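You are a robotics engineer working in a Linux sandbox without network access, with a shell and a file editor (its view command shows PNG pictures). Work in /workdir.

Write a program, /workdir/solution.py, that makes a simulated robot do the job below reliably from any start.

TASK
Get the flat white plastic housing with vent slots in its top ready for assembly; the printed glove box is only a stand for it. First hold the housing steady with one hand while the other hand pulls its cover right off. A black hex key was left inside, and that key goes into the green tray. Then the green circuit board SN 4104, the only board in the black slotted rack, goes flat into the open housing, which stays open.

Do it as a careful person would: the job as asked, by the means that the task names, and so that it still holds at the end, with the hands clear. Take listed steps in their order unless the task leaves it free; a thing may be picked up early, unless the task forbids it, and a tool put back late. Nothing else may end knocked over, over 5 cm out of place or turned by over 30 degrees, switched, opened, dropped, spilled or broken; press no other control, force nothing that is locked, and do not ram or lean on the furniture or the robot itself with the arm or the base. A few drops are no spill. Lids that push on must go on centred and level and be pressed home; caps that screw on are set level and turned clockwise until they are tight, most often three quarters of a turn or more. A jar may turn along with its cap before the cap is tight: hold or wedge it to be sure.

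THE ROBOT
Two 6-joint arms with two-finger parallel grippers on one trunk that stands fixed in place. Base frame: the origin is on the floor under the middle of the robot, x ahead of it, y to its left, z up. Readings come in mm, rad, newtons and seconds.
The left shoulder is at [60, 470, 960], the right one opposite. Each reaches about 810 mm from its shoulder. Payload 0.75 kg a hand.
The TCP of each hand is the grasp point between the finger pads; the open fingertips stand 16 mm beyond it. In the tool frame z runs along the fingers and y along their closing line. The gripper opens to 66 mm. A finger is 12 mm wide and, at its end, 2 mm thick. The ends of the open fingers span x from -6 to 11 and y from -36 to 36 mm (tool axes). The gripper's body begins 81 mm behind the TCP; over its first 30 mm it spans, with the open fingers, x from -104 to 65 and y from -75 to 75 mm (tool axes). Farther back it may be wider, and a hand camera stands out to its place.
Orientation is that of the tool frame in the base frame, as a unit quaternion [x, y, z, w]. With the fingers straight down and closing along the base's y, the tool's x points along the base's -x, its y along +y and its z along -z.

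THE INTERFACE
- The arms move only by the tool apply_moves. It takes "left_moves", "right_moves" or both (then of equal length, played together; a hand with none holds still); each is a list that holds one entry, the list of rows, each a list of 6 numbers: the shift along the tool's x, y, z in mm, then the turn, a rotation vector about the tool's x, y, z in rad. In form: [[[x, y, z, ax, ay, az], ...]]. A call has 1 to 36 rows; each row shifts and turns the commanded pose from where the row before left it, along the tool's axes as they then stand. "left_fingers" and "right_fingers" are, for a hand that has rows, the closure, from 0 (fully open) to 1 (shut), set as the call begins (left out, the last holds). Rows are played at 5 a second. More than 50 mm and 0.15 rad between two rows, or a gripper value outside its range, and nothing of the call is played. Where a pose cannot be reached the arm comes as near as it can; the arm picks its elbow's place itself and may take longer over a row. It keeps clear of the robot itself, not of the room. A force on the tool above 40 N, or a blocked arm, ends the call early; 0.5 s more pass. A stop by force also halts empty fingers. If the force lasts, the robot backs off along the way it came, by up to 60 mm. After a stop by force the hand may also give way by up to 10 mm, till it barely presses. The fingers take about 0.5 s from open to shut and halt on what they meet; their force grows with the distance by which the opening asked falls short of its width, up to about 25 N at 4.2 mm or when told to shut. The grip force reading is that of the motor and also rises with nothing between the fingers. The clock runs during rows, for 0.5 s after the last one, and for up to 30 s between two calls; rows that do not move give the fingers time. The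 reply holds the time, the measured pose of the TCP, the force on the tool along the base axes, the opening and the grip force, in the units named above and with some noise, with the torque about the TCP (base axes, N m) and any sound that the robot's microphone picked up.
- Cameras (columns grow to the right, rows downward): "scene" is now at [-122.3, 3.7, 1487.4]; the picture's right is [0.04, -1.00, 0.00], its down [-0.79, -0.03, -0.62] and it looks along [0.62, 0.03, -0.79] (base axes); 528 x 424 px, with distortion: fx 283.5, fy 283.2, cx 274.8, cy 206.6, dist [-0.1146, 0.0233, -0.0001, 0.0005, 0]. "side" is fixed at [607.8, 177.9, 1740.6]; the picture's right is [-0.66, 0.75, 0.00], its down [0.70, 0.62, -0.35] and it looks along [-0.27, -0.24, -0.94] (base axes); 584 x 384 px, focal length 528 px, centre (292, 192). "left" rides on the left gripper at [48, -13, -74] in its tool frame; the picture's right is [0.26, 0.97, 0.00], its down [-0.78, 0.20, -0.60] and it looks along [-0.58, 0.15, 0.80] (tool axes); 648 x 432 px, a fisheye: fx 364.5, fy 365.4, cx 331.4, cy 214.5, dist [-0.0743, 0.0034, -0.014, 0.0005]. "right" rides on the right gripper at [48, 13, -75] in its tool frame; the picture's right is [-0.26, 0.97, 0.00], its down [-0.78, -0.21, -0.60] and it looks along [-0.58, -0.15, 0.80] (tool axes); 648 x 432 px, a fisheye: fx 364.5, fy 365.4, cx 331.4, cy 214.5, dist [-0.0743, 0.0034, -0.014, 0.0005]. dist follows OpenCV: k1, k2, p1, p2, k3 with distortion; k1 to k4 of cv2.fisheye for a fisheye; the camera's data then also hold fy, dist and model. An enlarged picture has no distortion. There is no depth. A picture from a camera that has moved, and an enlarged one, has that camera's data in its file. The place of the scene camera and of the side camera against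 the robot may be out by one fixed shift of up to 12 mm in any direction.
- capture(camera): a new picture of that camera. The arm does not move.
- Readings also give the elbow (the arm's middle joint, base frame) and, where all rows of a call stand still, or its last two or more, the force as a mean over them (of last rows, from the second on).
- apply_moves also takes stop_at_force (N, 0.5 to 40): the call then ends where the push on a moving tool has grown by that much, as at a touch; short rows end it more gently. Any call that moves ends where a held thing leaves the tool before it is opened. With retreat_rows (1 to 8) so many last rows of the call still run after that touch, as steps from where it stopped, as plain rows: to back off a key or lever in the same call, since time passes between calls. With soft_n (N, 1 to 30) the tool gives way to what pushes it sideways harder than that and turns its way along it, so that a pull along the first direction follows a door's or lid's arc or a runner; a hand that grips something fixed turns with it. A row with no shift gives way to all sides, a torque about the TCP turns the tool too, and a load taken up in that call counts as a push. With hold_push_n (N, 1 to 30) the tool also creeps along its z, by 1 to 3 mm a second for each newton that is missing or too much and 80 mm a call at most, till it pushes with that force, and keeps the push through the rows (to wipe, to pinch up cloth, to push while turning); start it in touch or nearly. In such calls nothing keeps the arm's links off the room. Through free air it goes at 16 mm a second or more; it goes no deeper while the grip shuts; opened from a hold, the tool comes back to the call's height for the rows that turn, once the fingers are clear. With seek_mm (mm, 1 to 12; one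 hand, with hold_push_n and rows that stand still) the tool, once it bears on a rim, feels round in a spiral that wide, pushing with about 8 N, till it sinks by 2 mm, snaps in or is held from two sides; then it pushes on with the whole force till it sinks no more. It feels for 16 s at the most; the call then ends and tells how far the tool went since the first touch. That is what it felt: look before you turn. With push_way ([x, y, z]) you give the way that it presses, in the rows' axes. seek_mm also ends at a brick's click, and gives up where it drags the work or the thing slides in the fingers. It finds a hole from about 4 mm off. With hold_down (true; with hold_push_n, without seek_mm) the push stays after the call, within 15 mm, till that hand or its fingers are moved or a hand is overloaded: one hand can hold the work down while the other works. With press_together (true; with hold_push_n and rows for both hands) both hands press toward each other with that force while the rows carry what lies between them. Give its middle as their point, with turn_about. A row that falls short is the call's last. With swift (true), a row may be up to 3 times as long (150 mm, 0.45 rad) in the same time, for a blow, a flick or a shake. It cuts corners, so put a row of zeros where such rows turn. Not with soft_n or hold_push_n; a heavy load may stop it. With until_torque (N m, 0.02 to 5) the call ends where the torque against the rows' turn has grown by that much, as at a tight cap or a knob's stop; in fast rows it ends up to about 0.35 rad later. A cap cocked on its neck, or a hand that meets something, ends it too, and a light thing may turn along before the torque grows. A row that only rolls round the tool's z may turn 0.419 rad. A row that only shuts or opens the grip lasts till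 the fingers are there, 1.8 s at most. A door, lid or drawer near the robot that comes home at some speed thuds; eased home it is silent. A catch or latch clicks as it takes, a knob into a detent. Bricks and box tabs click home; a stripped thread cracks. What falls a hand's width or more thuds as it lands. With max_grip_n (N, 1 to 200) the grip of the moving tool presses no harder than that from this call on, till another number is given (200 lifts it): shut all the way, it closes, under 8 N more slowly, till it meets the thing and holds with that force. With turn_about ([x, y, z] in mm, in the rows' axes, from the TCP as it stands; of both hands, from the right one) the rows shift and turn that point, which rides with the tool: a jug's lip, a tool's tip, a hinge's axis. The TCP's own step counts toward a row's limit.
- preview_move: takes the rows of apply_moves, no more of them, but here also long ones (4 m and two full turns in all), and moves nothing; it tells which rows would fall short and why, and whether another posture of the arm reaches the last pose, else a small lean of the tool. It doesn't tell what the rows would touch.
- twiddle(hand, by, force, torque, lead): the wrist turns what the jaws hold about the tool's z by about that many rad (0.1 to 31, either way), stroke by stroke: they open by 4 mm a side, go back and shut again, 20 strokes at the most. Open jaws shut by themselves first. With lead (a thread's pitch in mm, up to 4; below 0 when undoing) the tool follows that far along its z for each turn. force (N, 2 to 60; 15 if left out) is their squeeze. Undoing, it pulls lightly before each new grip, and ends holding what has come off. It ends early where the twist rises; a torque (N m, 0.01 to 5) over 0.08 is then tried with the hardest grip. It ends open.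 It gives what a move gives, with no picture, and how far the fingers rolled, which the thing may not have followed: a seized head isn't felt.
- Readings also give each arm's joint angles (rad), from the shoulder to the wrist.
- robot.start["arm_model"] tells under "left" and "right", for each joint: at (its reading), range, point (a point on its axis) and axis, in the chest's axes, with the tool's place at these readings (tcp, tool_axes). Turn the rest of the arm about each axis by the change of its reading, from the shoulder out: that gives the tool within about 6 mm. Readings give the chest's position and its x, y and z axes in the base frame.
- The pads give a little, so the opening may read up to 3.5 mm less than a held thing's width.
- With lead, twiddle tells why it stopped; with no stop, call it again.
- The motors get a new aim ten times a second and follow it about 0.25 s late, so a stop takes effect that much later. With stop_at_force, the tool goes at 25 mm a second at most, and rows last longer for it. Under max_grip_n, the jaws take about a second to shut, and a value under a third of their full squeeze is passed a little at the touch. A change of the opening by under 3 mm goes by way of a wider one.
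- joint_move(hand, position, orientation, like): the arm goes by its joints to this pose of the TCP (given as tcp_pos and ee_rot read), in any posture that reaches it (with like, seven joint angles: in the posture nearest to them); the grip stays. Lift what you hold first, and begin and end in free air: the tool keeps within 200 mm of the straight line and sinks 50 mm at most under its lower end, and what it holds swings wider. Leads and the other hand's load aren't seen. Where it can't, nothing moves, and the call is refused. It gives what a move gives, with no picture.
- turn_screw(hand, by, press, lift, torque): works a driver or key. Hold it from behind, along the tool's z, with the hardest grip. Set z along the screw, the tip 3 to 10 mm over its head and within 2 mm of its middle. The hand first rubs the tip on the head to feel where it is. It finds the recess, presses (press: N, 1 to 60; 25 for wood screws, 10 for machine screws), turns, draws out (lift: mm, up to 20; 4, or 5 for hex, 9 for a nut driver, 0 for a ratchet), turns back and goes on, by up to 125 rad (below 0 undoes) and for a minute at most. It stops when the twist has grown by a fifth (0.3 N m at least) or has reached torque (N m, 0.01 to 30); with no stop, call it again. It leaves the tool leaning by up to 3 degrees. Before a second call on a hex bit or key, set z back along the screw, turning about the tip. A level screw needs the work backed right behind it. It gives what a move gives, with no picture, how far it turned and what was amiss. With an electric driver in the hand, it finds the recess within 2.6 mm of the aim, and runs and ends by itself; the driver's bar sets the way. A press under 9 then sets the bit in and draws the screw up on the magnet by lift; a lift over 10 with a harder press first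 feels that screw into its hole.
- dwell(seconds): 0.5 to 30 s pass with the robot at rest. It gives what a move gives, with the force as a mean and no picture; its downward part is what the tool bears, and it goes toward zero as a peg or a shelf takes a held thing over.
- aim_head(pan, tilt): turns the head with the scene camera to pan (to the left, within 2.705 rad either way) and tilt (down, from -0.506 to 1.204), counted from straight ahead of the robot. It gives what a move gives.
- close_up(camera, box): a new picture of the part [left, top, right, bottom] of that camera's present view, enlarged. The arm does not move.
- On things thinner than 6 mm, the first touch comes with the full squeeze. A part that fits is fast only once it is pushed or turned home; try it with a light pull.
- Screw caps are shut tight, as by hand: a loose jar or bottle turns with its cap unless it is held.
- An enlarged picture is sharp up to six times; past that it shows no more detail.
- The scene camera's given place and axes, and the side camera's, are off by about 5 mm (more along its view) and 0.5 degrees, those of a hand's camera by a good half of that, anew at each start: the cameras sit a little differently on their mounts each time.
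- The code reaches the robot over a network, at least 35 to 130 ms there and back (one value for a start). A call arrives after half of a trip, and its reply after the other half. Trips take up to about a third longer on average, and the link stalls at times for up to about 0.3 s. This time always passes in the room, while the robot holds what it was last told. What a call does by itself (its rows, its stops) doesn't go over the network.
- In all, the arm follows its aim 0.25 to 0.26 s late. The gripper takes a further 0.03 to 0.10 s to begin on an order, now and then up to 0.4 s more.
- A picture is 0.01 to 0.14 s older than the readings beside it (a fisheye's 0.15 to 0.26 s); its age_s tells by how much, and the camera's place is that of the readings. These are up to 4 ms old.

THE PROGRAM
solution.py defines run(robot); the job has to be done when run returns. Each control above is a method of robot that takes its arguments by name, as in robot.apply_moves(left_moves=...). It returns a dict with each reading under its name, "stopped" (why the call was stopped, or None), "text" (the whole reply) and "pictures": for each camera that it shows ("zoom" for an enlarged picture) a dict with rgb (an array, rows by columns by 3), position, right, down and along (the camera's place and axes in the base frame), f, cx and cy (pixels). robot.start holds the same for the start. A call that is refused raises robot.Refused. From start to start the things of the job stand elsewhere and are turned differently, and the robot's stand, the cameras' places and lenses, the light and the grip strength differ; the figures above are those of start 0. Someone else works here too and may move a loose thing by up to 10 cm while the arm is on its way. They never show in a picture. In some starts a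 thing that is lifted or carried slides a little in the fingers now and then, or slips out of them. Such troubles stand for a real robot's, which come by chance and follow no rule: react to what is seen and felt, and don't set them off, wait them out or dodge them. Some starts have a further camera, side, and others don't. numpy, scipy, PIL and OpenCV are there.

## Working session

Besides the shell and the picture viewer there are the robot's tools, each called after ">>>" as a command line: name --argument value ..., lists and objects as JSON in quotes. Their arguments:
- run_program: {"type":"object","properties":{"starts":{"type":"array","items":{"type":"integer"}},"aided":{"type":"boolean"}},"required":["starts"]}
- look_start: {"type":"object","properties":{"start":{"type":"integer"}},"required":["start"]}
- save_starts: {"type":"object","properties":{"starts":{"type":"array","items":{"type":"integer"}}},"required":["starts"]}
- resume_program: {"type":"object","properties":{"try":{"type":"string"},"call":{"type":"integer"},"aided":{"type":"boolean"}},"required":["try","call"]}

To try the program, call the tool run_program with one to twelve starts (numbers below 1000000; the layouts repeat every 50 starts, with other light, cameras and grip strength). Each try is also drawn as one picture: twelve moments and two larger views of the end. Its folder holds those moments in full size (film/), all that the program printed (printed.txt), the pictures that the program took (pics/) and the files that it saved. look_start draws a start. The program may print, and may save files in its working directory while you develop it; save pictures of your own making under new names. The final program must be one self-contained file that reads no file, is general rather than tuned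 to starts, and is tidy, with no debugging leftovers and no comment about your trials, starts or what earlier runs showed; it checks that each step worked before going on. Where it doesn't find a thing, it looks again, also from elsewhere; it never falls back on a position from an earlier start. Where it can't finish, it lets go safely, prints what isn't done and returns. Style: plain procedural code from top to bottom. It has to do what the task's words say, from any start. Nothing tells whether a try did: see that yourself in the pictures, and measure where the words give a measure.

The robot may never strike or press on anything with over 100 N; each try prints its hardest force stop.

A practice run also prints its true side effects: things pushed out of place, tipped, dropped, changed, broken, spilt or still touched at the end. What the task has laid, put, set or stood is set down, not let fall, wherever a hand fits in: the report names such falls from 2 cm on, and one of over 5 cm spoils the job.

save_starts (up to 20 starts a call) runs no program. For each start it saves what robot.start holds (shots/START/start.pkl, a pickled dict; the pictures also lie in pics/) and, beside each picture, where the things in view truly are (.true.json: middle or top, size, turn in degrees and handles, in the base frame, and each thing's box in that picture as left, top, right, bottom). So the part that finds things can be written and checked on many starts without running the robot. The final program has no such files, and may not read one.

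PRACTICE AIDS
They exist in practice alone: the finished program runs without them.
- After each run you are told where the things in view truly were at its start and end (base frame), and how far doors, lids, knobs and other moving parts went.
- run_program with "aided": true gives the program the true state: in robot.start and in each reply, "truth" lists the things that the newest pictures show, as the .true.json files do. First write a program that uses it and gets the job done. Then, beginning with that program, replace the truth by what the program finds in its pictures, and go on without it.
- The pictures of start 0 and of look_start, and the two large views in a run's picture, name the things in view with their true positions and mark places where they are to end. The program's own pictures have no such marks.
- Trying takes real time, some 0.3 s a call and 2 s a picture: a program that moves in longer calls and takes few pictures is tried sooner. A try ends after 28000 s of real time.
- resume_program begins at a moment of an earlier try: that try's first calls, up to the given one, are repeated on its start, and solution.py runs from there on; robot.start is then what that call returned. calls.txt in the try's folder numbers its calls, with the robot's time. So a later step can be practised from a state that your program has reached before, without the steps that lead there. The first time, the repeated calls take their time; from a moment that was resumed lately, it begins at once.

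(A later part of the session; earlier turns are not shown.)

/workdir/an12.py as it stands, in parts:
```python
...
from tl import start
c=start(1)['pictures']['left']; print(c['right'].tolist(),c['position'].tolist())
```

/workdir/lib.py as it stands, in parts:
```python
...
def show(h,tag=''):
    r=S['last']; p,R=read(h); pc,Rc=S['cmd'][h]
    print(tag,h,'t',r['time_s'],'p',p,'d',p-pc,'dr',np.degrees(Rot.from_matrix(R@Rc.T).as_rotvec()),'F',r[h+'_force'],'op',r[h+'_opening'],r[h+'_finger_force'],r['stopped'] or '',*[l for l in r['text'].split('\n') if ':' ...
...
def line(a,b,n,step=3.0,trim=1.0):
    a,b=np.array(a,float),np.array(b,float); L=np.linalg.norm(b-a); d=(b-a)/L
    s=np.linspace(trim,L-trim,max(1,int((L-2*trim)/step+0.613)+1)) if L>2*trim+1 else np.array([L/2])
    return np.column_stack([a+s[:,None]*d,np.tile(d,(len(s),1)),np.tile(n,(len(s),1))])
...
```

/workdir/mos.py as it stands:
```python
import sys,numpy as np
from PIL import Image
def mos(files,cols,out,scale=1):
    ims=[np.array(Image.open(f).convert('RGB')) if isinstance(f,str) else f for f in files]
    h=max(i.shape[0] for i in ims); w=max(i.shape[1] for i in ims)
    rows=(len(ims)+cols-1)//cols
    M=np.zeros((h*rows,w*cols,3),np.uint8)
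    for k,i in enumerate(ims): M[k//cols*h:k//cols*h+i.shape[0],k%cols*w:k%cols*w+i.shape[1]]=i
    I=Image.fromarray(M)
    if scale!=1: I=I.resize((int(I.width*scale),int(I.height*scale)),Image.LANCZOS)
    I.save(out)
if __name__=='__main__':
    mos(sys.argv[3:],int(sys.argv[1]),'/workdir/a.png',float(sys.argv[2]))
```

```bash
mkdir -p /workdir/src; cd /workdir/src; cat > p0.py <<'EOF'
"""Opens the vented housing, puts the hex key into the green tray and lays the circuit board into the housing.

Lengths are in mm. A pose is a 4 x 4 matrix. A hand's pose has the tool's axes and lies midway between the fingertips.
"""
import cv2
import numpy as np
from numpy.linalg import inv, norm
from scipy.ndimage import gaussian_filter1d, map_coordinates
from scipy.spatial.transform import Rotation

STATE = {}
ARMS = {}
X, Y, Z = np.eye(3)


# ---------------------------------------------------------------- geometry

def unit(vector):
    return np.asarray(vector, float) / norm(vector)


def turn(axis, degrees):
    return Rotation.from_rotvec(np.asarray(axis) * np.radians(degrees)).as_matrix()


def rotvec(matrix):
    return Rotation.from_matrix(matrix[:3, :3]).as_rotvec()


def pose(axes=np.eye(3), origin=(0, 0, 0)):
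    return np.vstack([np.column_stack([axes[:3, :3], origin]), [0, 0, 0, 1]])


def at(frame, points):
    return np.asarray(points, float) @ frame[:3, :3].T + frame[:3, 3]


def shifted(frame, shift):
    return pose(frame, frame[:3, 3] + shift)


def heading(frame):
    return np.degrees(np.arctan2(frame[1, 0] - frame[0, 1], frame[0, 0] + frame[1, 1]))


def tilt(frame):
    return np.degrees(np.arccos(np.clip(frame[2, 2], -1, 1)))


def levelled(frame):
    return pose(turn(Z, heading(frame)), frame[:3, 3])


def between(start, end, step, angle_step):
    """Evenly spaced poses on the straight way from start (left out) to end."""
    shift, spin = end[:3, 3] - start[:3, 3], rotvec(end @ inv(start))
    count = int(max(norm(shift) / step, norm(spin) / angle_step)) + 1
    return [pose(Rotation.from_rotvec(spin * part).as_matrix() @ start[:3, :3], start[:3, 3] + shift * part)
            for part in np.arange(1, count + 1) / count]


# ---------------------------------------------------------------- the arms

SIDE = {'left': -1, 'right': 1}
UPPER_ARM, UPPER_BEND, FOREARM = 305.94, 0.1974, 300.0
TIP = np.array([3.5, 0, 16])
WRIST_TO_TIP = TIP + [0, 0, 200]
FLANGE = np.array([[0, 0, 1.0], [0, 1, 0], [-1, 0, 0]])
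JOINT_MIN = np.array([-3.054, -1.815, 0.035, -3.054, -1.833, -3.054])
JOINT_MAX = np.array([3.054, 1.222, 3.107, 3.054, 2.199, 3.054])
JOINT_PLAY = np.radians([0.08, 0.7, 0.22, 0.1, 0.15, 0.1])
FULL_REACH = 596
OPENING = 66


def pointing(azimuth, pitch, roll=0):
    """Tool axes for fingers that point to azimuth and dip by pitch; at roll 0 the hand's camera is underneath."""
    return turn(Z, azimuth) @ turn(Y, pitch) @ turn(X, roll) @ FLANGE


def shoulder(hand):
    return np.array([60.0, -470.0 * SIDE[hand], 960.0])


def forward(hand, joints):
    waist, lift, elbow, twist, bend, roll = np.degrees(joints)
    side = SIDE[hand]
    upper = turn(Z, side * waist) @ turn(Y, lift + np.degrees(UPPER_BEND))
    fore = turn(Z, side * waist) @ turn(Y, lift + elbow - 90)
    tool = fore @ turn(X, side * twist) @ turn(Y, bend) @ turn(X, side * roll) @ FLANGE
    return pose(tool, shoulder(hand) + upper @ Z * UPPER_ARM + fore @ X * FOREARM + tool @ WRIST_TO_TIP)


def inverse(hand, target, reach=FULL_REACH, margin=0.06):
    """The joint angles for a pose as the motors read it, or None where the arm can't take it."""
    wrist = at(target, -WRIST_TO_TIP) - shoulder(hand)
    span = norm(wrist)
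    if not 200 < span < reach:
        return None
    waist = np.arctan2(wrist[1], wrist[0])
    lift = (np.arccos(wrist[2] / span) - UPPER_BEND
            - np.arccos((span ** 2 + UPPER_ARM ** 2 - FOREARM ** 2) / (2 * span * UPPER_ARM)))
    elbow = np.pi + UPPER_BEND - np.arccos((UPPER_ARM ** 2 + FOREARM ** 2 - span ** 2) / (2 * UPPER_ARM * FOREARM))
    rest = (turn(Z, np.degrees(waist)) @ turn(Y, np.degrees(lift + elbow) - 90)).T @ target[:3, :3] @ FLANGE.T
    side = SIDE[hand]
    joints = np.array([side * waist, lift, elbow, side * np.arctan2(rest[1, 0], -rest[2, 0]),
                       np.arccos(np.clip(rest[0, 0], -1, 1)), side * np.arctan2(rest[0, 1], rest[0, 2])])
    inside = np.all(joints > JOINT_MIN + margin) and np.all(joints < JOINT_MAX - margin)
    return joints if inside and joints[4] > 3 * margin else None


def read_pose(hand):
    reply = STATE['reply']
    tool = pose(Rotation.from_quat(reply[hand + '_ee_rot']).as_matrix(), reply[hand + '_tcp_pos'])
    return pose(tool, at(tool, TIP))


def read_joints(hand):
    joints = inverse(hand, read_pose(hand), UPPER_ARM + FOREARM, 0)
    return np.delete(STATE['reply'][hand + '_joint angles'], 2) if joints is None else joints


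def opening(hand):
    return STATE['reply'][hand + '_opening']


def hand_pose(hand):
    """Where the hand is: the motors' reading, corrected by what its camera has shown."""
    read, arm = read_pose(hand), ARMS[hand]
    return pose(arm['twist'] @ read[:3, :3], read[:3, 3] + arm['offset'])


def solve(hand, target, reach=FULL_REACH, margin=0.06):
    arm = ARMS[hand]
    return inverse(hand, pose(arm['twist'].T @ target[:3, :3], target[:3, 3] - arm['offset']), reach, margin)


def first_reachable(hand, options, reach=FULL_REACH - 8, extras=()):
    """The first pose that the arm takes with room to spare, also when shifted by each of extras."""
    for option in options:
        if all(solve(hand, shifted(option, extra), reach, 0.15) is not None for extra in (0, *extras)):
            return option
    return None


def drive(hand, path, width=None, pressing=False, rest=1):
    """Plays a list of joint angles, each joint led by its friction. Returns False after a stop.

    While pressing, the path goes on from the last aim, so that what the hand is short of stays as force.
    """
    arm = ARMS[hand]
    joints = arm['aim'] if pressing else read_joints(hand)
    last, rows = forward(hand, arm['order']), []
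    for following in path:
        arm['play'] = np.clip(arm['play'] + (following - joints) / np.radians(0.04), -1, 1)
        arm['order'] = following + arm['sag'] + JOINT_PLAY * arm['play']
        for frame in between(last, forward(hand, arm['order']), 45, 0.14):
            step = pose(origin=TIP) @ inv(last) @ frame @ pose(origin=-TIP)
            rows.append([*map(float, step[:3, 3]), *map(float, rotvec(step))])
            last = frame
        joints = following
    arm['aim'] = joints
    if width is not None:
        arm['closure'] = float(1 - width / OPENING)
    rows += [[0.0] * 6] * rest
    for first in range(0, len(rows), 36):
        STATE['reply'] = STATE['robot'].apply_moves(
            **{hand + '_moves': [rows[first:first + 36]], hand + '_fingers': arm['closure']})
        STATE['heard'] += [line for line in STATE['reply']['text'].splitlines() if line.startswith('heard')]
        if STATE['reply']['stopped']:
            arm.update(order=read_joints(hand), aim=read_joints(hand), play=np.zeros(6), sag=np.zeros(6))
            return False
    return True


def learn_sag(hand):
    arm = ARMS[hand]
    arm['sag'] = np.clip(arm['order'] - read_joints(hand) - JOINT_PLAY * arm['play'], -0.05, 0.05)


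def straight_path(hand, start, target, step):
    path = [solve(hand, frame, FULL_REACH + 4, 0.02) for frame in between(start, target, step, step / 250)]
    if any(joints is None for joints in path):
        raise RuntimeError(f'the {hand} arm cannot reach {target[:3, 3].round()}')
    return path


def move(hand, target, step=25, tolerance=None, width=None):
    """A straight move through free air; with a tolerance it is repeated till the hand is there."""
    for _ in range(8):
        if drive(hand, straight_path(hand, hand_pose(hand), target, step), width):
            learn_sag(hand)
            if tolerance is None or norm(hand_pose(hand)[:3, 3] - target[:3, 3]) < tolerance:
                return
    if norm(hand_pose(hand)[:3, 3] - target[:3, 3]) > 6:
        raise RuntimeError(f'the {hand} hand is held up on its way')


def travel(hand, target, floor, width=None):
    """A long move by the joints, with a way point raised as far as it takes to keep the hand above floor."""
    goal = solve(hand, target)
    if goal is None:
        raise RuntimeError(f'the {hand} arm cannot reach {target[:3, 3].round()}')
    for _ in range(3):
        start = read_joints(hand)
        parts = np.linspace(0, 1, int(np.abs(goal - start).max() / 0.07) + 3)[1:, None]
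        lowest = min(floor, target[2, 3] - 5, hand_pose(hand)[2, 3] - 5)
        for rise in np.arange(0, 0.8, 0.05):
            path = start + (goal - start) * parts - rise * np.sin(np.pi * parts) * [0, 1, 0, 0, 0, 0]
            if min(forward(hand, joints)[2, 3] for joints in path) > lowest:
                break
        if drive(hand, path, width):
            learn_sag(hand)
            return
    raise RuntimeError(f'the {hand} hand is held up on its way')


def press_to(hand, target, step=10, width=None):
    """A straight move of the aim, for a hand that touches something. Returns False after a stop."""
    arm = ARMS[hand]
    aimed = forward(hand, arm['aim'])
    aimed = pose(arm['twist'] @ aimed[:3, :3], aimed[:3, 3] + arm['offset'])
    return drive(hand, straight_path(hand, aimed, target, step), width, pressing=True)


def set_fingers(hand, width, rest=5):
    drive(hand, [], width, pressing=True, rest=rest)
    return opening(hand)
EOF
cat > p1.py <<'EOF'


# ---------------------------------------------------------------- pictures

def project(camera, points):
    x, y, z = at(inv(camera['pose']), np.atleast_2d(points)).T
    k = camera.get('dist')
    if camera.get('model') == 'fisheye':
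        radius = np.hypot(x, y) + 1e-9
        angle = np.arctan2(radius, z)
        scale = angle * np.polyval([k[3], k[2], k[1], k[0], 1], np.minimum(angle, 1.2) ** 2) / radius
    else:
        scale = 1 / np.maximum(z, 1e-3)
        if k is not None:
            scale = scale * np.polyval([k[4], k[1], k[0], 1], np.minimum((x * x + y * y) * scale ** 2, 2.5))
    return np.column_stack([camera['cx'] + camera['f'] * x * scale,
                            camera['cy'] + camera.get('fy', camera['f']) * y * scale])


def as_camera(picture):
    axes = np.column_stack([picture['right'], picture['down'], picture['along']])
    return dict(picture, pose=pose(axes, picture['position']), grey=picture['rgb'].astype(np.float32).mean(2))


def placed(name, camera):
    """The camera at its present place; that of a hand follows from the hand's corrected pose."""
    return dict(camera, pose=hand_pose(name) @ ARMS[name]['mount']) if name in ARMS else camera


def capture(name):
    STATE['lenses'][name] = as_camera(STATE['robot'].capture(camera=name)['pictures'][name])
    return placed(name, STATE['lenses'][name])


def close_up(name, centre, radius):
    """An enlarged picture of what lies within radius of centre, or None if that is out of view."""
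    lens = placed(name, STATE['lenses'][name])
    middle = project(lens, centre)[0]
    half = lens['f'] * np.arctan(radius / norm(centre - lens['pose'][:3, 3]))
    size = np.array(lens['rgb'].shape[1::-1])
    box = np.concatenate([np.clip(middle - half, 0, size), np.clip(middle + half, 0, size)])
    if min(box[2:] - box[:2]) < 20:
        return None
    reply = STATE['robot'].close_up(camera=name, box=[int(edge) for edge in box])
    return placed(name, as_camera(reply['pictures']['zoom']))


def plan_view(camera, frame, half, scale, layer='grey'):
    """The picture redrawn on the frame's xy plane, scale pixels to the mm: rows along its x, columns along its y."""
    steps = (np.arange(int(2 * half * scale)) + 0.5) / scale - half
    x, y = np.meshgrid(steps, steps, indexing='ij')
    pixels = project(camera, at(frame, np.column_stack([x.ravel(), y.ravel(), 0 * x.ravel()])))
    return cv2.remap(camera[layer], np.clip(pixels, -9, 9999).astype(np.float32).reshape(*x.shape, 2), None,
                     cv2.INTER_LINEAR)


def plan_points(frame, half, scale, cells):
    cells = np.atleast_2d(cells)
    return at(frame, np.column_stack([(cells + 0.5) / scale - half, np.zeros(len(cells))]))


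def disc(pixels):
    return cv2.getStructuringElement(cv2.MORPH_ELLIPSE, (int(pixels) | 1,) * 2)


# ---------------------------------------------------------------- fitting a thing's edges to a picture

def edge(start, end, bright, step=3.0, trim=0.0):
    """Samples of a straight edge: point, direction, and the side that is brighter."""
    start, end = np.array(start, float), np.array(end, float)
    length, way = norm(end - start), unit(end - start)
    along = np.linspace(trim, length - trim, int((length - 2 * trim) / step) + 2)
    return np.column_stack([start + along[:, None] * way, np.tile([*way, *bright], (len(along), 1))])


def rectangle(x0, x1, y0, y1, z, inside, step, trim):
    """The edges of a rectangle that is brighter (inside 1) or darker (-1) than its surroundings."""
    sides = [([x0, y0, z], [x0, y1, z], X), ([x1, y0, z], [x1, y1, z], -X),
             ([x0, y0, z], [x1, y0, z], Y), ([x0, y1, z], [x1, y1, z], -Y)]
    return np.vstack([edge(a, b, inside * way, step, min(trim, norm(np.subtract(b, a)) / 2.2)) for a, b, way in sides])


def seek_edges(camera, frame, edges, reach, either=False):
    """Looks across each sample for the strongest step in brightness within reach (mm)."""
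    pixels = project(camera, at(frame, edges[:, :3]))
    along = project(camera, at(frame, edges[:, :3] + 0.1 * edges[:, 3:6])) - pixels
    along /= norm(along, axis=1, keepdims=True) + 1e-12
    across = along[:, ::-1] * [-1, 1]
    per_mm = 10 * ((project(camera, at(frame, edges[:, :3] + 0.1 * edges[:, 6:9])) - pixels) * across).sum(1)
    across *= np.sign(per_mm)[:, None]
    span = np.clip(reach * np.abs(per_mm), 1.5, 40)[:, None]
    steps = np.arange(-np.ceil(span.max()) - 2, np.ceil(span.max()) + 2.1, 0.5)
    lines = pixels[:, None] + steps[None, :, None] * across[:, None]
    profile = sum(map_coordinates(camera['grey'], (lines + aside * along[:, None]).T[::-1], order=1, cval=np.nan).T
                  for aside in (-1.5, 0, 1.5)) / 3
    slope = np.nan_to_num(2 * gaussian_filter1d(profile, 1.6, axis=1, order=1))
    slope = np.where(np.reshape(either, (-1, 1)), np.abs(slope), slope)
    peaks = (slope >= np.roll(slope, 1, 1)) & (slope >= np.roll(slope, -1, 1)) & (np.abs(steps) <= span)
    best = np.clip(np.where(peaks, slope * (1 - 0.5 * (steps / span) ** 2), 0).argmax(1), 1, len(steps) - 2)
    before, top, after = (slope[np.arange(len(edges)), best + i] for i in (-1, 0, 1))
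    offset = steps[best] + 0.25 * (before - after) / np.minimum(before - 2 * top + after, -1e-9)
    seen = peaks[np.arange(len(edges)), best] & (top > 1.2) & (np.abs(per_mm) > 0.25)
    return pixels + offset[:, None] * across, across, seen


def fit_pose(camera, frame, points, pixels, across, spread, stiffness):
    """Moves the frame till its points show at the pixels, measured across; stiffness holds back turns and shifts."""
    moved = np.zeros(6)
    for _ in range(6):
        world = at(frame, points)
        shown = project(camera, world)
        miss = ((pixels - shown) * across).sum(1)
        slope = np.column_stack([((project(camera, world + 0.01 * way) - shown) * across).sum(1) * 100
                                 for way in (X, Y, Z)])
        jacobian = np.hstack([np.cross(world - frame[:3, 3], slope), slope])
        weight = 1 / (1 + (miss / spread) ** 2) ** 2
        change = np.linalg.solve(jacobian.T @ (jacobian * weight[:, None]) + np.diag(stiffness),
                                 jacobian.T @ (weight * miss) - stiffness * moved)
        moved += change
        frame = pose(Rotation.from_rotvec(change[:3]).as_matrix() @ frame[:3, :3], frame[:3, 3] + change[3:])
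    return frame, miss


FREE = np.array([30, 30, 30, 1e-3, 1e-3, 1e-3])
UNTURNED = np.array([1e9, 1e9, 1e9, 0.05, 0.05, 0.05])


def fit_edges(camera, frame, edges, reaches, stiffness=FREE, either=False):
    """Refines a pose by its edges. Returns it with the share of the samples that lie on an edge."""
    for reach in reaches:
        pixels, across, seen = seek_edges(camera, frame, edges, reach, either)
        if seen.sum() < 12:
            return frame, 0.0
        per_mm = camera['f'] / norm(frame[:3, 3] - camera['pose'][:3, 3])
        frame, miss = fit_pose(camera, frame, edges[seen, :3], pixels[seen], across[seen],
                               max(0.4, 0.25 * reach * per_mm), stiffness)
    return frame, float((np.abs(miss) < max(1.0, 0.3 * per_mm)).sum() / len(edges))


def contrast(camera, frame, edges, shifts, limit):
    """For each shift of the frame, the mean step in brightness over its edges."""
    sides = []
    for side in (1, -1):
        points = at(frame, edges[:, :3] + side * edges[:, 6:9])[None] + shifts[:, None]
        pixels = project(camera, points.reshape(-1, 3))
        sides.append(map_coordinates(camera['grey'], pixels.T[::-1], order=1, cval=np.nan).reshape(len(shifts), -1))
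    return np.clip(np.nan_to_num(sides[0] - sides[1]), -limit / 3, limit).mean(1)


# ---------------------------------------------------------------- the hand's own fingers

FINGER_EDGES = np.vstack([line for side in (-1, 1) for line in (
    edge([-6.1, side * 33.2, -4], [-17, side * 36.05, -36], [-0.5, -0.8 * side, 0], 2),
    edge([5.45, side * 36, -3], [10, side * 45.25, -25], [0.7, 0, 0.7], 2),
    edge([-3, side * 32.95, 0], [3, side * 32.95, 0], [0, -0.9 * side, 0.4], 1.5))])


def calibrate_mount(hand, picture):
    """Sets the camera's place on the hand by where the open fingers show. Tells whether they showed well."""
    camera = dict(picture, pose=ARMS[hand]['mount'], grey=60 * np.log(picture['grey'] + 15))
    steps = np.arange(-8, 8.1, 0.8)
    shifts = np.array([[a, b, c] for a in steps for b in steps for c in np.arange(-9, 9.1, 1.5)])
    shifts = shifts @ camera['pose'][:3, :3].T
    fingers = pose(origin=shifts[contrast(camera, pose(), FINGER_EDGES, shifts, 30).argmax()])
    fingers, share = fit_edges(camera, fingers, FINGER_EDGES, (1.5, 1, 0.7), UNTURNED)
    if share > 0.85:
        ARMS[hand]['mount'] = shifted(camera['pose'], -fingers[:3, 3])
    return share > 0.85


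# ---------------------------------------------------------------- the cover

HALF_DEPTH, HALF_WIDTH, WALL = 64.0, 71.5, 4.0
RIM_Z, FLOOR_Z, STAND_Z, BENCH_Z = -6.0, -30.0, -34.0, -100.0
SLOT_ENDS = np.array([[x, y, 0] for y in np.arange(-30, 31, 6) for x in (-5, 45)])
SLOT_EDGES = np.vstack([rectangle(-5, 45, y - 1, y + 1, 0, -1, 6, 2) for y in SLOT_ENDS[::2, 1]])
COVER_EDGES = np.vstack([SLOT_EDGES, rectangle(-63.5, 63.5, -71, 71, -0.7, 1, 4, 6)])


def find_slot_ends(camera, plane, half, scale=2):
    """The ends of eleven evenly spaced thin dark bars on a bright ground, or None."""
    view = cv2.GaussianBlur(plan_view(camera, plane, half, scale), (0, 0), 0.45 * scale)
    ground = cv2.morphologyEx(view, cv2.MORPH_CLOSE, disc(5 * scale))
    for level in (0.06, 0.03, 0.1, 0.015):
        dark = (ground - view > level * ground) & (ground > 90)
        _, labels, stats, _ = cv2.connectedComponentsWithStats(dark.astype(np.uint8))
        bars = []
        for label in np.flatnonzero((stats[:, 4] > 30 * scale ** 2) & (stats[:, 4] < 300 * scale ** 2)):
            cells = np.argwhere(labels == label)
            spread, ways = np.linalg.eigh(np.cov(cells.T / scale))
            way = ways[:, 1] * np.sign(ways[0, 1] + 1e-9)
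            along = (cells - cells.mean(0)) @ way
            if 36 < np.ptp(along) / scale < 68 and spread[0] < 2.2:
                bars.append(plan_points(plane, half, scale, cells.mean(0) + np.outer([along.min(), along.max()], way)))
        for bar in bars:
            way = unit(bar[1] - bar[0])
            offsets = np.mean(bars, 1) - bar.mean(0)
            aside = offsets @ np.cross(plane[:3, 2], way)
            row = np.flatnonzero((np.abs(offsets @ way) < 12) & (aside > -1) & (aside < 78))
            row = row[np.argsort(aside[row])]
            if len(row) == 11 and np.ptp(np.diff(aside[row])) < 2.5:
                return np.array(bars)[row].reshape(-1, 3)
    return None


def find_cover(camera, guess, half=140):
    """The pose of the middle of the cover's top, by its vent slots and outline, or None."""
    ends = None if camera is None else find_slot_ends(camera, guess, half)
    if ends is None:
        return None
    way = unit((ends[1::2] - ends[::2]).mean(0))
    axes = np.column_stack([way, np.cross(guess[:3, 2], way), guess[:3, 2]])
    cover = pose(axes, ends.mean(0) - axes @ SLOT_ENDS.mean(0))
    cover, _ = fit_pose(camera, cover, np.tile(SLOT_ENDS, (2, 1)), np.tile(project(camera, ends), (2, 1)),
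                        np.repeat(np.eye(2), len(ends), 0), 1e3, FREE * 10)
    cover, share = fit_edges(camera, cover, SLOT_EDGES, (2, 1.2))
    return fit_edges(camera, cover, COVER_EDGES, (2.5, 1.5, 1))[0] if share > 0.4 else None
EOF
```

```text
(no output)
```

```bash
cd /workdir/src; cat > p3.py <<'EOF'


# ---------------------------------------------------------------- looking round

def set_up(robot):
    STATE.update(robot=robot, reply=robot.start, heard=[],
                 lenses={name: as_camera(picture) for name, picture in robot.start['pictures'].items()})
    for hand in SIDE:
        joints = read_joints(hand)
        ARMS[hand] = dict(order=joints, aim=joints, play=np.zeros(6), sag=np.zeros(6), closure=0.0, twist=np.eye(3),
                          offset=np.zeros(3), mount=inv(read_pose(hand)) @ STATE['lenses'][hand]['pose'])


def park(hand):
    travel(hand, pose(pointing(0, 90), [230, -560 * SIDE[hand], 1120]), 1000)


def calibrate_hand(hand):
    """Looks at the open fingers, from further places if the ground behind them is too dark."""
    park(hand)
    brightest = 0
    for ahead, inward in ((0, 0), (40, -60), (40, 90), (80, 200)):
        move(hand, pose(pointing(0, 90), [230 + ahead, (inward - 560) * SIDE[hand], 1120]), width=OPENING)
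        picture = capture(hand)
        brightest = np.maximum(brightest, picture['grey'])
        if calibrate_mount(hand, dict(picture, grey=brightest)):
            park(hand)
            return
    raise RuntimeError(f'the {hand} camera does not show its fingers')


def survey_housing():
    """Enlarges the brightest patches within reach till one shows the vent slots."""
    plane = pose(origin=[430, 0, shoulder('left')[2] - 60])
    for head_tilt in (0.85, 0.7, 1.0):
        STATE['robot'].aim_head(pan=0.0, tilt=head_tilt)
        whiteness = cv2.blur(plan_view(capture('scene'), plane, 300, 0.25, 'rgb').min(2).astype(np.float32), (24, 24))
        for _ in range(6):
            cell = np.unravel_index(whiteness.argmax(), whiteness.shape)
            guess = pose(origin=plan_points(plane, 300, 0.25, np.array(cell))[0])
            cover = find_cover(close_up('scene', guess[:3, 3], 140), guess)
            if cover is not None:
                return levelled(cover)
            cv2.circle(whiteness, cell[::-1], 28, 0, -1)
    raise RuntimeError('the housing with its vent slots is not in sight')


def view_poses(hand, axes, target, floor, distances):
    """Hand poses with these axes, above floor, from which the camera sees the target past the fingers."""
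    for aside in (0, -14, 14, -26, 26):
        for ahead in (17, 10, 26, 36):
            for distance in distances:
                sight = axes @ unit([-np.tan(np.radians(ahead)), np.tan(np.radians(aside - 7 * SIDE[hand])), 1])
                view = pose(axes, target - distance * sight - axes @ ARMS[hand]['mount'][:3, 3])
                if view[2, 3] > floor:
                    yield view


def go_to_view(hand, axes, target, floor, distances=(200, 170, 150), width=OPENING):
    view = first_reachable(hand, view_poses(hand, axes, target, floor, distances))
    if view is None:
        raise RuntimeError(f'the {hand} hand cannot get a view of {target.round()}')
    travel(hand, view, floor, width)
    drive(hand, [], pressing=True, rest=2)


def level_by(hand, seen, height=None, known_heading=None):
    """Corrects the hand's readings by a thing that lies level. Returns the thing's pose after that."""
    arm, tip = ARMS[hand], hand_pose(hand)[:3, 3]
    axes = turn(Z, heading(seen) if known_heading is None else known_heading)
    origin = tip + axes @ seen[:3, :3].T @ (seen[:3, 3] - tip)
    arm['twist'] = axes @ seen[:3, :3].T @ arm['twist']
    if height is not None:
        arm['offset'] = arm['offset'] + Z * (height - origin[2])
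        origin[2] = height
    return pose(axes, origin)


def nudge(hand, shift, width=None):
    arm = ARMS[hand]
    aimed = forward(hand, arm['aim'])
    return press_to(hand, pose(arm['twist'] @ aimed[:3, :3], aimed[:3, 3] + arm['offset'] + shift), width=width)


def lag(hand):
    """How far the hand is short of its aim."""
    return forward(hand, ARMS[hand]['aim'])[:3, 3] - read_pose(hand)[:3, 3]


def tip(hand):
    return hand_pose(hand)[:3, 3]


def wall_axes(pitch, lean):
    """Fingers astride a wall that runs along x, dipping by pitch in its plane and leaning across it; camera on top."""
    return turn(X, lean) @ pointing(0, pitch, 180)


def lowest_corner(axes):
    return 4.85 * abs(axes[2, 0])
EOF
cat > dev.py <<'EOF'


import sys, pickle, traceback, time
np.set_printoptions(precision=1,suppress=True,linewidth=220)
TRUTH={}; SAVED=[]
def upd(r):
    for t in r.get('truth',[]): TRUTH[t['name']]=t
def tr(*names):
    return ' '.join(f"{n.split()[-1]}:{[int(v) for v in TRUTH[n]['centre']]}/{TRUTH[n]['yaw']:.0f}/{TRUTH[n]['tilt']}" for n in names if n in TRUTH)
def fmt(T): return None if T is None else f'{T[:3,3]} h{heading(T):.1f} t{tilt(T):.1f}'
WATCH=['board housing','housing cover']
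class Spy:
    def __init__(s,r): s.r=r; s.start=r.start; s.Refused=r.Refused; s.n=0; upd(r.start)
    def __getattr__(s,name):
        def f(**k):
            r=getattr(s.r,name)(**k); s.n+=1; upd(r)
            if name in('capture','close_up'): print(f'#{s.n}',name,k)
            return r
        return f
_drive=drive
def drive(hand,path,width=None,pressing=False,rest=1):
    n=len(STATE['heard']); ok=_drive(hand,path,width,pressing,rest); r=STATE['reply']
    span=norm(at(read_pose(hand),-WRIST_TO_TIP)-shoulder(hand))
    print(f"#{STATE['robot'].n} {r['time_s']:.0f}s {hand[0]}{'P' if pressing else ''} n{len(path)} {tip(hand)} lag{lag(hand)} d{span:.0f} F{norm(r[hand+'_force']):.0f} op{opening(hand)}/{r[hand+'_finger_force']:.0f}",tr(*WATCH),*STATE['heard'][n:],(r['stopped'] or '')[:90],'REACH' if 'out of reach' in r['text'] else '')
    return ok
def keep(tag,camera,**k):
    SAVED.append(dict(tag=tag,cam={a:b for a,b in camera.items() if a!='grey'},truth=dict(TRUTH),hands={h:hand_pose(h) for h in ARMS},**k))
_run=run
def run(robot):
    out=sys.stdout; sys.stdout=open('log.txt','w'); t=time.time()
    try: _run(Spy(robot))
    except Exception: traceback.print_exc(file=sys.stdout); print(traceback.format_exc()[-300:],file=out)
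    finally:
        print('real time',time.time()-t); sys.stdout.close(); sys.stdout=out; pickle.dump(SAVED,open('saved.pkl','wb'))
EOF
cat > exp.py <<'EOF'


def run(robot):
    set_up(robot)
    for hand in SIDE:
        m=ARMS[hand]['mount']; calibrate_hand(hand); print('mount',ARMS[hand]['mount'][:3,3]-m[:3,3])
    housing=survey_housing(); print('scene',fmt(housing)); keep('scene',capture('scene'))
    yaw=heading(housing)
    # right look
    def push_options():
        for lean in (0,8,16,24,32):
            for pitch in (80,70,60,50,45):
                axes=housing[:3,:3]@wall_axes(pitch,lean)
                yield pose(axes,at(housing,[0,-HALF_WIDTH-10,0]))
    push=first_reachable('right',push_options(),535,[Y*25]) 
    if push is None: push=first_reachable('right',push_options(),570,[Y*25])
    paxes=push[:3,:3]; print('push axes',paxes[:,2]*100)
    baxes=housing[:3,:3]@pointing(-90,33,180)
    go_to_view('left',baxes,at(housing,[10,0,0]),housing[2,3]+45)
    c=close_up('left',housing[:3,3],105); seen=find_cover(c,housing); print('left sees',fmt(seen)); keep('brace',c,seen=seen)
    housing=level_by('left',seen,None,yaw); print('  ->',fmt(housing)); top=housing[2,3]
    go_to_view('left',baxes,at(housing,[10,0,0]),housing[2,3]+45)
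    c=close_up('left',housing[:3,3],105); seen=find_cover(c,housing); print('left sees',fmt(seen)); keep('brace',c,seen=seen)
    housing=level_by('left',seen,top); print('  ->',fmt(housing))
    brace=housing@pose(pointing(-90,33,180),[0,HALF_WIDTH+2.6,STAND_Z+6])
    move('left',shifted(brace,[0,18,22]),width=56)
    move('left',shifted(brace,[0,7,1]),10,1.5)
    move('left',shifted(brace,[0,2,0]),5,0.8)
    keep('braced',close_up('left',at(housing,[0,30,0]),90),guess=housing)
    go_to_view('right',paxes,at(housing,[10,-10,0]),top+45)
    c=close_up('right',housing[:3,3],105); seen=find_cover(c,housing); print('right sees',fmt(seen)); keep('push',c,seen=seen)
    h2=level_by('right',seen,top,heading(housing)); print('  ->',fmt(h2))
    go_to_view('right',paxes,at(h2,[10,-10,0]),top+45)
    c=close_up('right',h2[:3,3],105); seen=find_cover(c,h2); print('right sees',fmt(seen)); keep('push',c,seen=seen)
    h2=level_by('right',seen,top); print('  ->',fmt(h2))
    width=14
    side=paxes[:,1]*np.sign(paxes[1,1])
    def pusher(y,z): return pose(paxes,at(h2,[0,-HALF_WIDTH+y,RIM_Z+z+lowest_corner(paxes)])-side*(width/2+1.9))
    move('right',pusher(-15,25),width=width)
    move('right',pusher(-9,2),8,1.5)
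    move('right',pusher(-3,2),4,0.7)
    keep('pushing',close_up('right',at(h2,[0,-30,0]),90),guess=h2)
    nudge('left',brace[:3,3]-Y*0.5-tip('left'))
    for i in range(30):
        done=(tip('right')-pusher(0,2)[:3,3])[1]
        if done>14 or lag('right')[1]>22: break
        miss=pusher(0,2)[:3,3]-tip('right'); nudge('right',np.clip(miss*0.7,-2,2)*[1,0,1]+Y*2)
        miss=brace[:3,3]-tip('left')
        if norm(miss)>0.8: nudge('left',np.clip(miss*0.7,-2,2))
        close_up('scene',h2[:3,3],150) if i%3==2 else None
    keep('pushed',close_up('right',at(h2,[0,-50,0]),70),guess=h2); keep('pushed',close_up('left',at(housing,[0,50,0]),70),guess=housing)
    press_to('right',shifted(hand_pose('right'),[0,-2,0]))
    move('right',shifted(hand_pose('right'),[0,-3,40]))
    go_to_view('right',paxes,at(h2,[10,-30,0]),top+45)
    c=close_up('right',h2[:3,3],110); seen=find_cover(c,h2); print('right sees',fmt(seen)); keep('gap',c,seen=seen,guess=h2)
    print(tr(*WATCH))
EOF
cat > ../mk.sh <<'EOF'
#!/bin/bash
cd /workdir/src; cat p0.py p1.py $(ls p2.py 2>/dev/null) p3.py $(ls p4.py 2>/dev/null) > ../core.py; cat ../core.py $1 dev.py > ../solution.py; cd ..; python3 -c "import solution"
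EOF
chmod +x ../mk.sh; ../mk.sh exp.py
```

```text
(no output)
```

>>> run_program --starts '[2]' --aided true

```text
start 2: the program ran to its end; ended at 75 s after 66 calls; force stops 0; side effects: gloves is still touched; picture: runs/012_start2/film.png
truly, at the start (base frame, mm): board housing middle [440.0, -6.0, 880.0], turned -90.0 degrees; green pass tray top [375.0, 289.0, 804.0], turned 171.0 degrees; circuit board middle [458.0, -276.0, 868.0], turned -90.0 degrees; near housing well top [440.0, -6.0, 870.0], turned -90.0 degrees; housing cover middle [440.0, -6.0, 897.0], turned -90.0 degrees; box of nitrile gloves middle [440.0, -6.0, 833.0], turned -90.0 degrees; board rack middle [440.0, -276.0, 830.0], turned -90.0 degrees; pass tray middle [375.0, 289.0, 812.0], turned 171.0 degrees; radio module middle [632.0, 119.0, 819.0], turned -2.0 degrees; parts tray middle [632.0, 24.0, 811.0], turned -90.0 degrees; firmware button middle [635.0, -295.0, 833.0], slid to -0.0 (shut 0.0, open 4.0); belt direction switch middle [628.0, 400.0, 886.0], turned to -25.0 degrees (shut -25.0, open 25.0)
truly, at the end (base frame, mm): board housing middle [441.0, -10.0, 880.0], turned -89.0 degrees; green pass tray top [375.0, 289.0, 804.0], turned 171.0 degrees; circuit board middle [458.0, -276.0, 868.0], turned -90.0 degrees; near housing well top [441.0, -10.0, 870.0], turned -89.0 degrees; housing cover middle [440.0, 12.0, 897.0], turned -91.0 degrees; box of nitrile gloves middle [440.0, -7.0, 833.0], turned -90.0 degrees; radio module middle [632.0, 119.0, 819.0], turned -2.0 degrees; parts tray middle [632.0, 24.0, 811.0], turned -90.0 degrees; pass tray middle [375.0, 289.0, 812.0], turned 171.0 degrees; board rack middle [440.0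, -276.0, 830.0], turned -90.0 degrees; belt direction switch middle [628.0, 400.0, 886.0], turned to -25.0 degrees (shut -25.0, open 25.0); firmware button middle [635.0, -295.0, 833.0], slid to -0.0 (shut 0.0, open 4.0); shuttle switch middle [703.0, 400.0, 886.0], turned to -25.0 degrees (shut -25.0, open 25.0); belt stop button middle [640.0, 460.0, 868.0], slid to -0.0 (shut 0.0, open 4.0)
truly, parts that move: firmware button slides from 0 (shut) to 4 (open) mm: -0 at the start, -0 to -0 on the way, -0 at the end; belt direction switch turns from -25 (shut) to 25 (open) degrees: -25 at the start, -25 to -25 on the way, -25 at the end; shuttle switch turns from -25 (shut) to 25 (open) degrees: -25 at the start, -25 to -25 on the way, -25 at the end; belt stop button slides from 0 (shut) to 4 (open) mm: -0 at the start, -0 to -0 on the way, -0 at the end
```

```bash
cd /workdir; cat runs/012_start2/log.txt | cut -c1-190; cat > sv.py <<'EOF'
import sys,pickle
from core import *
from mos import mos
def load(run): 
    L=pickle.load(open(f'/workdir/runs/{run}/saved.pkl','rb'))
    for e in L: e['cam']['grey']=e['cam']['rgb'].astype(np.float32).mean(2)
    return L
def draw(c,T=None,E=None,col=(255,0,0),im=None):
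    im=np.ascontiguousarray(c['rgb'].copy()) if im is None else im
    if T is not None:
        for u in project(c,at(T,E[:,:3])): 
            if abs(u).max()<5000: cv2.circle(im,(int(round(u[0])),int(round(u[1]))),1,col,-1)
    return im
if __name__=='__main__':
    L=load(sys.argv[1]); print([(i,e['tag']) for i,e in enumerate(L)])
    L=[L[int(i)] for i in sys.argv[4:]] or L
    mos([draw(e['cam'],e.get('seen',e.get('guess')),e.get('E',COVER_EDGES)) for e in L],int(sys.argv[2]),'a.png',float(sys.argv[3]))
EOF
python3 sv.py 012_start2 3 0.66
```

```text
#1 5s l n21 [ 230.7  562.8 1118.6] lag[-0.7 -2.8  1.4] d424 F14 op66.2/0 housing:[440, -6, 880]/-90/0 cover:[440, -6, 897]/-90/0  
#2 6s l n1 [ 229.2  560.3 1119.9] lag[ 0.8 -0.3  0.1] d424 F12 op66.2/0 housing:[440, -6, 880]/-90/0 cover:[440, -6, 897]/-90/0  
#3 capture {'camera': 'left'}
#4 8s l n2 [ 229.1  559.9 1119.8] lag[0.9 0.1 0.2] d423 F6 op66.2/0 housing:[440, -6, 880]/-90/0 cover:[440, -6, 897]/-90/0  
mount [-3.   0.2  0.3]
#5 13s r n21 [ 228.  -562.5 1117. ] lag[2.  2.5 3. ] d422 F13 op65.9/0 housing:[440, -6, 880]/-90/0 cover:[440, -6, 897]/-90/0  
#6 14s r n1 [ 229.7 -558.9 1118.4] lag[ 0.3 -1.1  1.6] d422 F6 op65.9/0 housing:[440, -6, 880]/-90/0 cover:[440, -6, 897]/-90/0  
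#7 capture {'camera': 'right'}
#8 15s r n2 [ 230.6 -559.9 1121.1] lag[-0.6 -0.1 -1.1] d425 F10 op65.9/0 housing:[440, -6, 880]/-90/0 cover:[440, -6, 897]/-90/0  
mount [ 1.9 -0.3 -3.6]
#10 capture {'camera': 'scene'}
#11 close_up {'camera': 'scene', 'box': [238, 152, 331, 245]}
scene [427.1  -9.9 920.7] h-0.5 t0.0
#12 capture {'camera': 'scene'}
push axes [ 34.2  -0.3 -94. ]
#13 24s l n30 [429.7  53.  986.7] lag[19.4 12.3  1.8] d469 F19 op66.2/0 housing:[440, -6, 880]/-90/0 cover:[440, -6, 897]/-90/0  
#14 25s lP n0 [429.9  52.8 986.9] lag[19.2 12.5  1.6] d470 F17 op66.2/0 housing:[440, -6, 880]/-90/0 cover:[440, -6, 897]/-90/0  
#15 close_up {'camera': 'left', 'box': [136, 0, 505, 289]}
left sees [436.8  -6.4 898.1] h-2.1 t0.8
  -> [438.2  -7.4 898.9] h-0.5 t0.0
#16 26s l n3 [458.7  67.  966.8] lag[1.4 0.7 0. ] d480 F18 op66.2/0 housing:[440, -6, 880]/-90/0 cover:[440, -6, 897]/-90/0  
#17 27s lP n0 [459.   66.9 967. ] lag[ 1.2  0.8 -0.2] d480 F16 op66.2/0 housing:[440, -6, 880]/-90/0 cover:[440, -6, 897]/-90/0  
#18 close_up {'camera': 'left', 'box': [184, 0, 535, 278]}
left sees [438.2  -7.2 899.3] h-0.3 t0.3
  -> [438.1  -7.  898.9] h-0.3 t0.0
#19 29s l n4 [441.   83.8 897.2] lag[-2.6  1.3 -4.2] d439 F8 op56.0/0 housing:[440, -6, 880]/-90/0 cover:[440, -6, 897]/-90/0  
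#20 31s l n3 [439.6  74.7 871. ] lag[-1.2 -0.6  0.9] d440 F17 op56.0/0 housing:[440, -6, 880]/-90/0 cover:[440, -6, 897]/-90/0  
#21 32s l n1 [439.3  74.9 871.2] lag[-0.8 -0.8  0.7] d442 F11 op56.0/0 housing:[440, -6, 880]/-90/0 cover:[440, -6, 897]/-90/0  
#22 33s l n2 [438.5  69.5 871.1] lag[-0.1 -0.4 -0.1] d442 F13 op56.0/0 housing:[440, -6, 880]/-90/0 cover:[440, -6, 897]/-90/0  
#23 close_up {'camera': 'left', 'box': [132, 0, 617, 223]}
#24 39s r n25 [413.5 -15.1 998.4] lag[ 12.9 -13.1  -6.8] d580 F28 op65.9/0 housing:[440, -6, 880]/-90/0 cover:[440, -6, 897]/-90/0  
#25 40s rP n0 [413.7 -14.7 998.1] lag[ 12.7 -13.5  -6.5] d581 F13 op65.9/0 housing:[440, -6, 880]/-90/0 cover:[440, -6, 897]/-90/0  
#26 close_up {'camera': 'right', 'box': [154, 0, 497, 266]}
right sees [436.   -0.9 898.8] h3.2 t1.2
  -> [438.4  -3.6 898.9] h-0.3 t0.0
#27 41s r n3 [426.4 -23.9 979.4] lag[ 0.3 -0.9 12.2] d577 F32 op65.9/0 housing:[440, -6, 880]/-90/0 cover:[440, -6, 897]/-90/0  
#28 42s rP n0 [426.5 -24.  979.5] lag[ 0.2 -0.8 12.1] d576 F30 op65.9/0 housing:[440, -6, 880]/-90/0 cover:[440, -6, 897]/-90/0  
#29 close_up {'camera': 'right', 'box': [114, 0, 484, 303]}
right sees [438.5  -3.  899.3] h-0.3 t0.3
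  -> [438.2  -3.3 898.9] h-0.3 t0.0
#30 44s r n4 [ 437.7 -101.   921.9] lag[-0.   2.4 -2.4] d501 F22 op13.4/0 housing:[440, -6, 880]/-90/0 cover:[440, -6, 897]/-90/0  
#31 46s r n4 [439.  -92.8 905.9] lag[-1.3  0.1 -9.3] d497 F7 op13.4/0 housing:[440, -6, 880]/-90/0 cover:[440, -6, 897]/-90/0  
#32 47s r n2 [437.3 -92.1 895.5] lag[ 0.4 -0.6  1.1] d497 F11 op13.4/0 housing:[440, -6, 880]/-90/0 cover:[440, -6, 897]/-90/0  
#33 48s r n2 [437.9 -88.5 894.5] lag[-0.2  1.8  2.1] d502 F18 op13.4/0 housing:[440, -6, 880]/-90/0 cover:[440, -6, 897]/-90/0  
#34 49s r n1 [437.5 -87.2 897.7] lag[ 0.2  0.5 -1.1] d504 F17 op13.4/0 housing:[440, -6, 880]/-90/0 cover:[440, -6, 897]/-90/0  
#35 50s r n1 [438.4 -85.4 897.9] lag[-0.7 -1.3 -1.3] d504 F12 op13.4/0 housing:[441, -6, 880]/-90/0 cover:[441, -6, 897]/-90/0  
#36 51s r n1 [437.6 -86.7 895.9] lag[0.2 0.  0.7] d503 F14 op13.4/0 housing:[441, -5, 880]/-90/0 cover:[441, -5, 897]/-90/0  
#37 52s r n1 [437.6 -86.9 896. ] lag[0.2 0.2 0.6] d502 F6 op13.4/0 housing:[441, -6, 880]/-90/0 cover:[441, -6, 897]/-90/0  
#38 close_up {'camera': 'right', 'box': [0, 0, 405, 425]}
#39 53s lP n1 [439.   67.  870.5] lag[-3.1  0.2  0.3] d443 F17 op56.0/0 housing:[441, -6, 880]/-90/0 cover:[441, -6, 897]/-90/0  
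#40 54s rP n1 [437.6 -86.4 896.6] lag[0.2 1.7 0.2] d504 F20 op13.3/0 housing:[441, -6, 880]/-90/0 cover:[441, -6, 897]/-90/0  
#41 55s rP n1 [438.4 -86.2 896.6] lag[-0.6  3.6  0.2] d505 F21 op12.9/0 housing:[441, -6, 880]/-89/0 cover:[441, -6, 897]/-89/0  
#42 56s rP n1 [439.5 -85.8 896.4] lag[-2.2  5.1  0.4] d507 F23 op12.8/0 housing:[442, -6, 880]/-89/0 cover:[442, -6, 897]/-89/0  
#43 close_up {'camera': 'scene', 'box': [226, 148, 325, 247]}
#44 57s rP n1 [439.7 -85.7 896.5] lag[-3.6  7.   0.4] d507 F22 op12.8/0 housing:[442, -5, 880]/-89/0 cover:[442, -5, 897]/-89/0  
#45 58s lP n1 [438.6  68.2 870.5] lag[-2.9 -1.6  0.5] d442 F4 op56.0/0 housing:[442, -5, 880]/-89/0 cover:[442, -5, 897]/-89/0  
#46 59s rP n1 [439.5 -84.9 896.5] lag[-4.6  8.2  0.5] d508 F24 op12.7/0 housing:[442, -5, 880]/-89/0 cover:[442, -5, 897]/-89/0  
#47 60s lP n1 [439.   68.2 870.5] lag[-3.4 -2.5  0.8] d442 F6 op55.7/0 housing:[442, -5, 880]/-89/0 cover:[442, -5, 897]/-89/0  
#48 61s rP n1 [439.9 -84.6 896.6] lag[-6.4  9.9  0.5] d508 F16 op12.6/0 housing:[443, -5, 880]/-89/0 cover:[443, -5, 897]/-89/0  
#49 62s lP n1 [439.2  68.5 870.4] lag[-4.2 -3.5  1.1] d443 F11 op56.1/0 housing:[443, -5, 880]/-89/0 cover:[443, -5, 897]/-89/0  
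#50 close_up {'camera': 'scene', 'box': [226, 148, 325, 247]}
#51 63s rP n1 [439.8 -84.3 896.4] lag[-7.8 11.6  0.7] d509 F24 op12.5/0 housing:[443, -4, 880]/-89/0 cover:[443, -4, 897]/-89/0  
#52 64s lP n1 [440.1  68.5 870.7] lag[-5.7 -4.5  1.2] d443 F7 op56.3/1 housing:[443, -4, 880]/-90/0 cover:[443, -4, 897]/-90/0  
#53 65s rP n1 [430.7 -73.2 897.2] lag[-0.1  2.5 -0. ] d511 F16 op13.4/0 housing:[441, -9, 880]/-89/0 cover:[438, 6, 897]/-93/0 heard: pop  
#54 66s lP n1 [435.6  63.8 873. ] lag[-0.1  2.1 -1.7] d443 F4 op56.0/0 housing:[441, -10, 880]/-89/0 cover:[438, 7, 897]/-92/0  
#55 67s rP n1 [432.8 -70.5 897.1] lag[-0.2  1.8 -0.4] d513 F21 op13.3/0 housing:[441, -10, 880]/-89/0 cover:[439, 9, 897]/-92/0  
#56 68s lP n1 [436.3  64.9 871.2] lag[ 1.2  2.7 -1. ] d442 F7 op56.0/0 housing:[441, -10, 880]/-89/0 cover:[439, 9, 897]/-92/0  
#57 close_up {'camera': 'scene', 'box': [226, 148, 325, 247]}
#58 69s rP n1 [434.6 -68.3 897.4] lag[ 0.   1.6 -1. ] d516 F19 op13.3/0 housing:[441, -10, 880]/-89/0 cover:[440, 11, 897]/-91/0  
#59 70s lP n1 [436.8  66.2 871. ] lag[ 1.9  2.7 -0.7] d442 F9 op56.0/0 housing:[441, -10, 880]/-89/0 cover:[440, 12, 897]/-91/0  
#60 close_up {'camera': 'right', 'box': [72, 0, 492, 364]}
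#61 close_up {'camera': 'left', 'box': [132, 0, 595, 251]}
#62 71s rP n1 [434.6 -69.3 895.1] lag[ 0.3 -0.4  2.3] d515 F18 op13.5/0 housing:[441, -10, 880]/-89/0 cover:[440, 12, 897]/-91/0  
#63 72s r n2 [433.3 -74.  924.6] lag[ 1.3  1.7 10.5] d523 F9 op13.5/0 housing:[441, -10, 880]/-89/0 cover:[440, 12, 897]/-91/0  
#64 74s r n6 [ 425.2  -46.4 1001.3] lag[ 1.2  1.9 -9.7] d561 F14 op65.9/0 housing:[441, -10, 880]/-89/0 cover:[440, 12, 897]/-91/0  
#65 75s rP n0 [ 425.1  -46.2 1001.2] lag[ 1.3  1.7 -9.6] d561 F11 op65.9/0 housing:[441, -10, 880]/-89/0 cover:[440, 12, 897]/-91/0  
#66 close_up {'camera': 'right', 'box': [101, 0, 445, 297]}
right sees [438.5  14.1 898.9] h-1.2 t0.3
housing:[441, -10, 880]/-89/0 cover:[440, 12, 897]/-91/0
real time 78.60223436355591
[(0, 'scene'), (1, 'brace'), (2, 'brace'), (3, 'braced'), (4, 'push'), (5, 'push'), (6, 'pushing'), (7, 'pushed'), (8, 'pushed'), (9, 'gap')]
```

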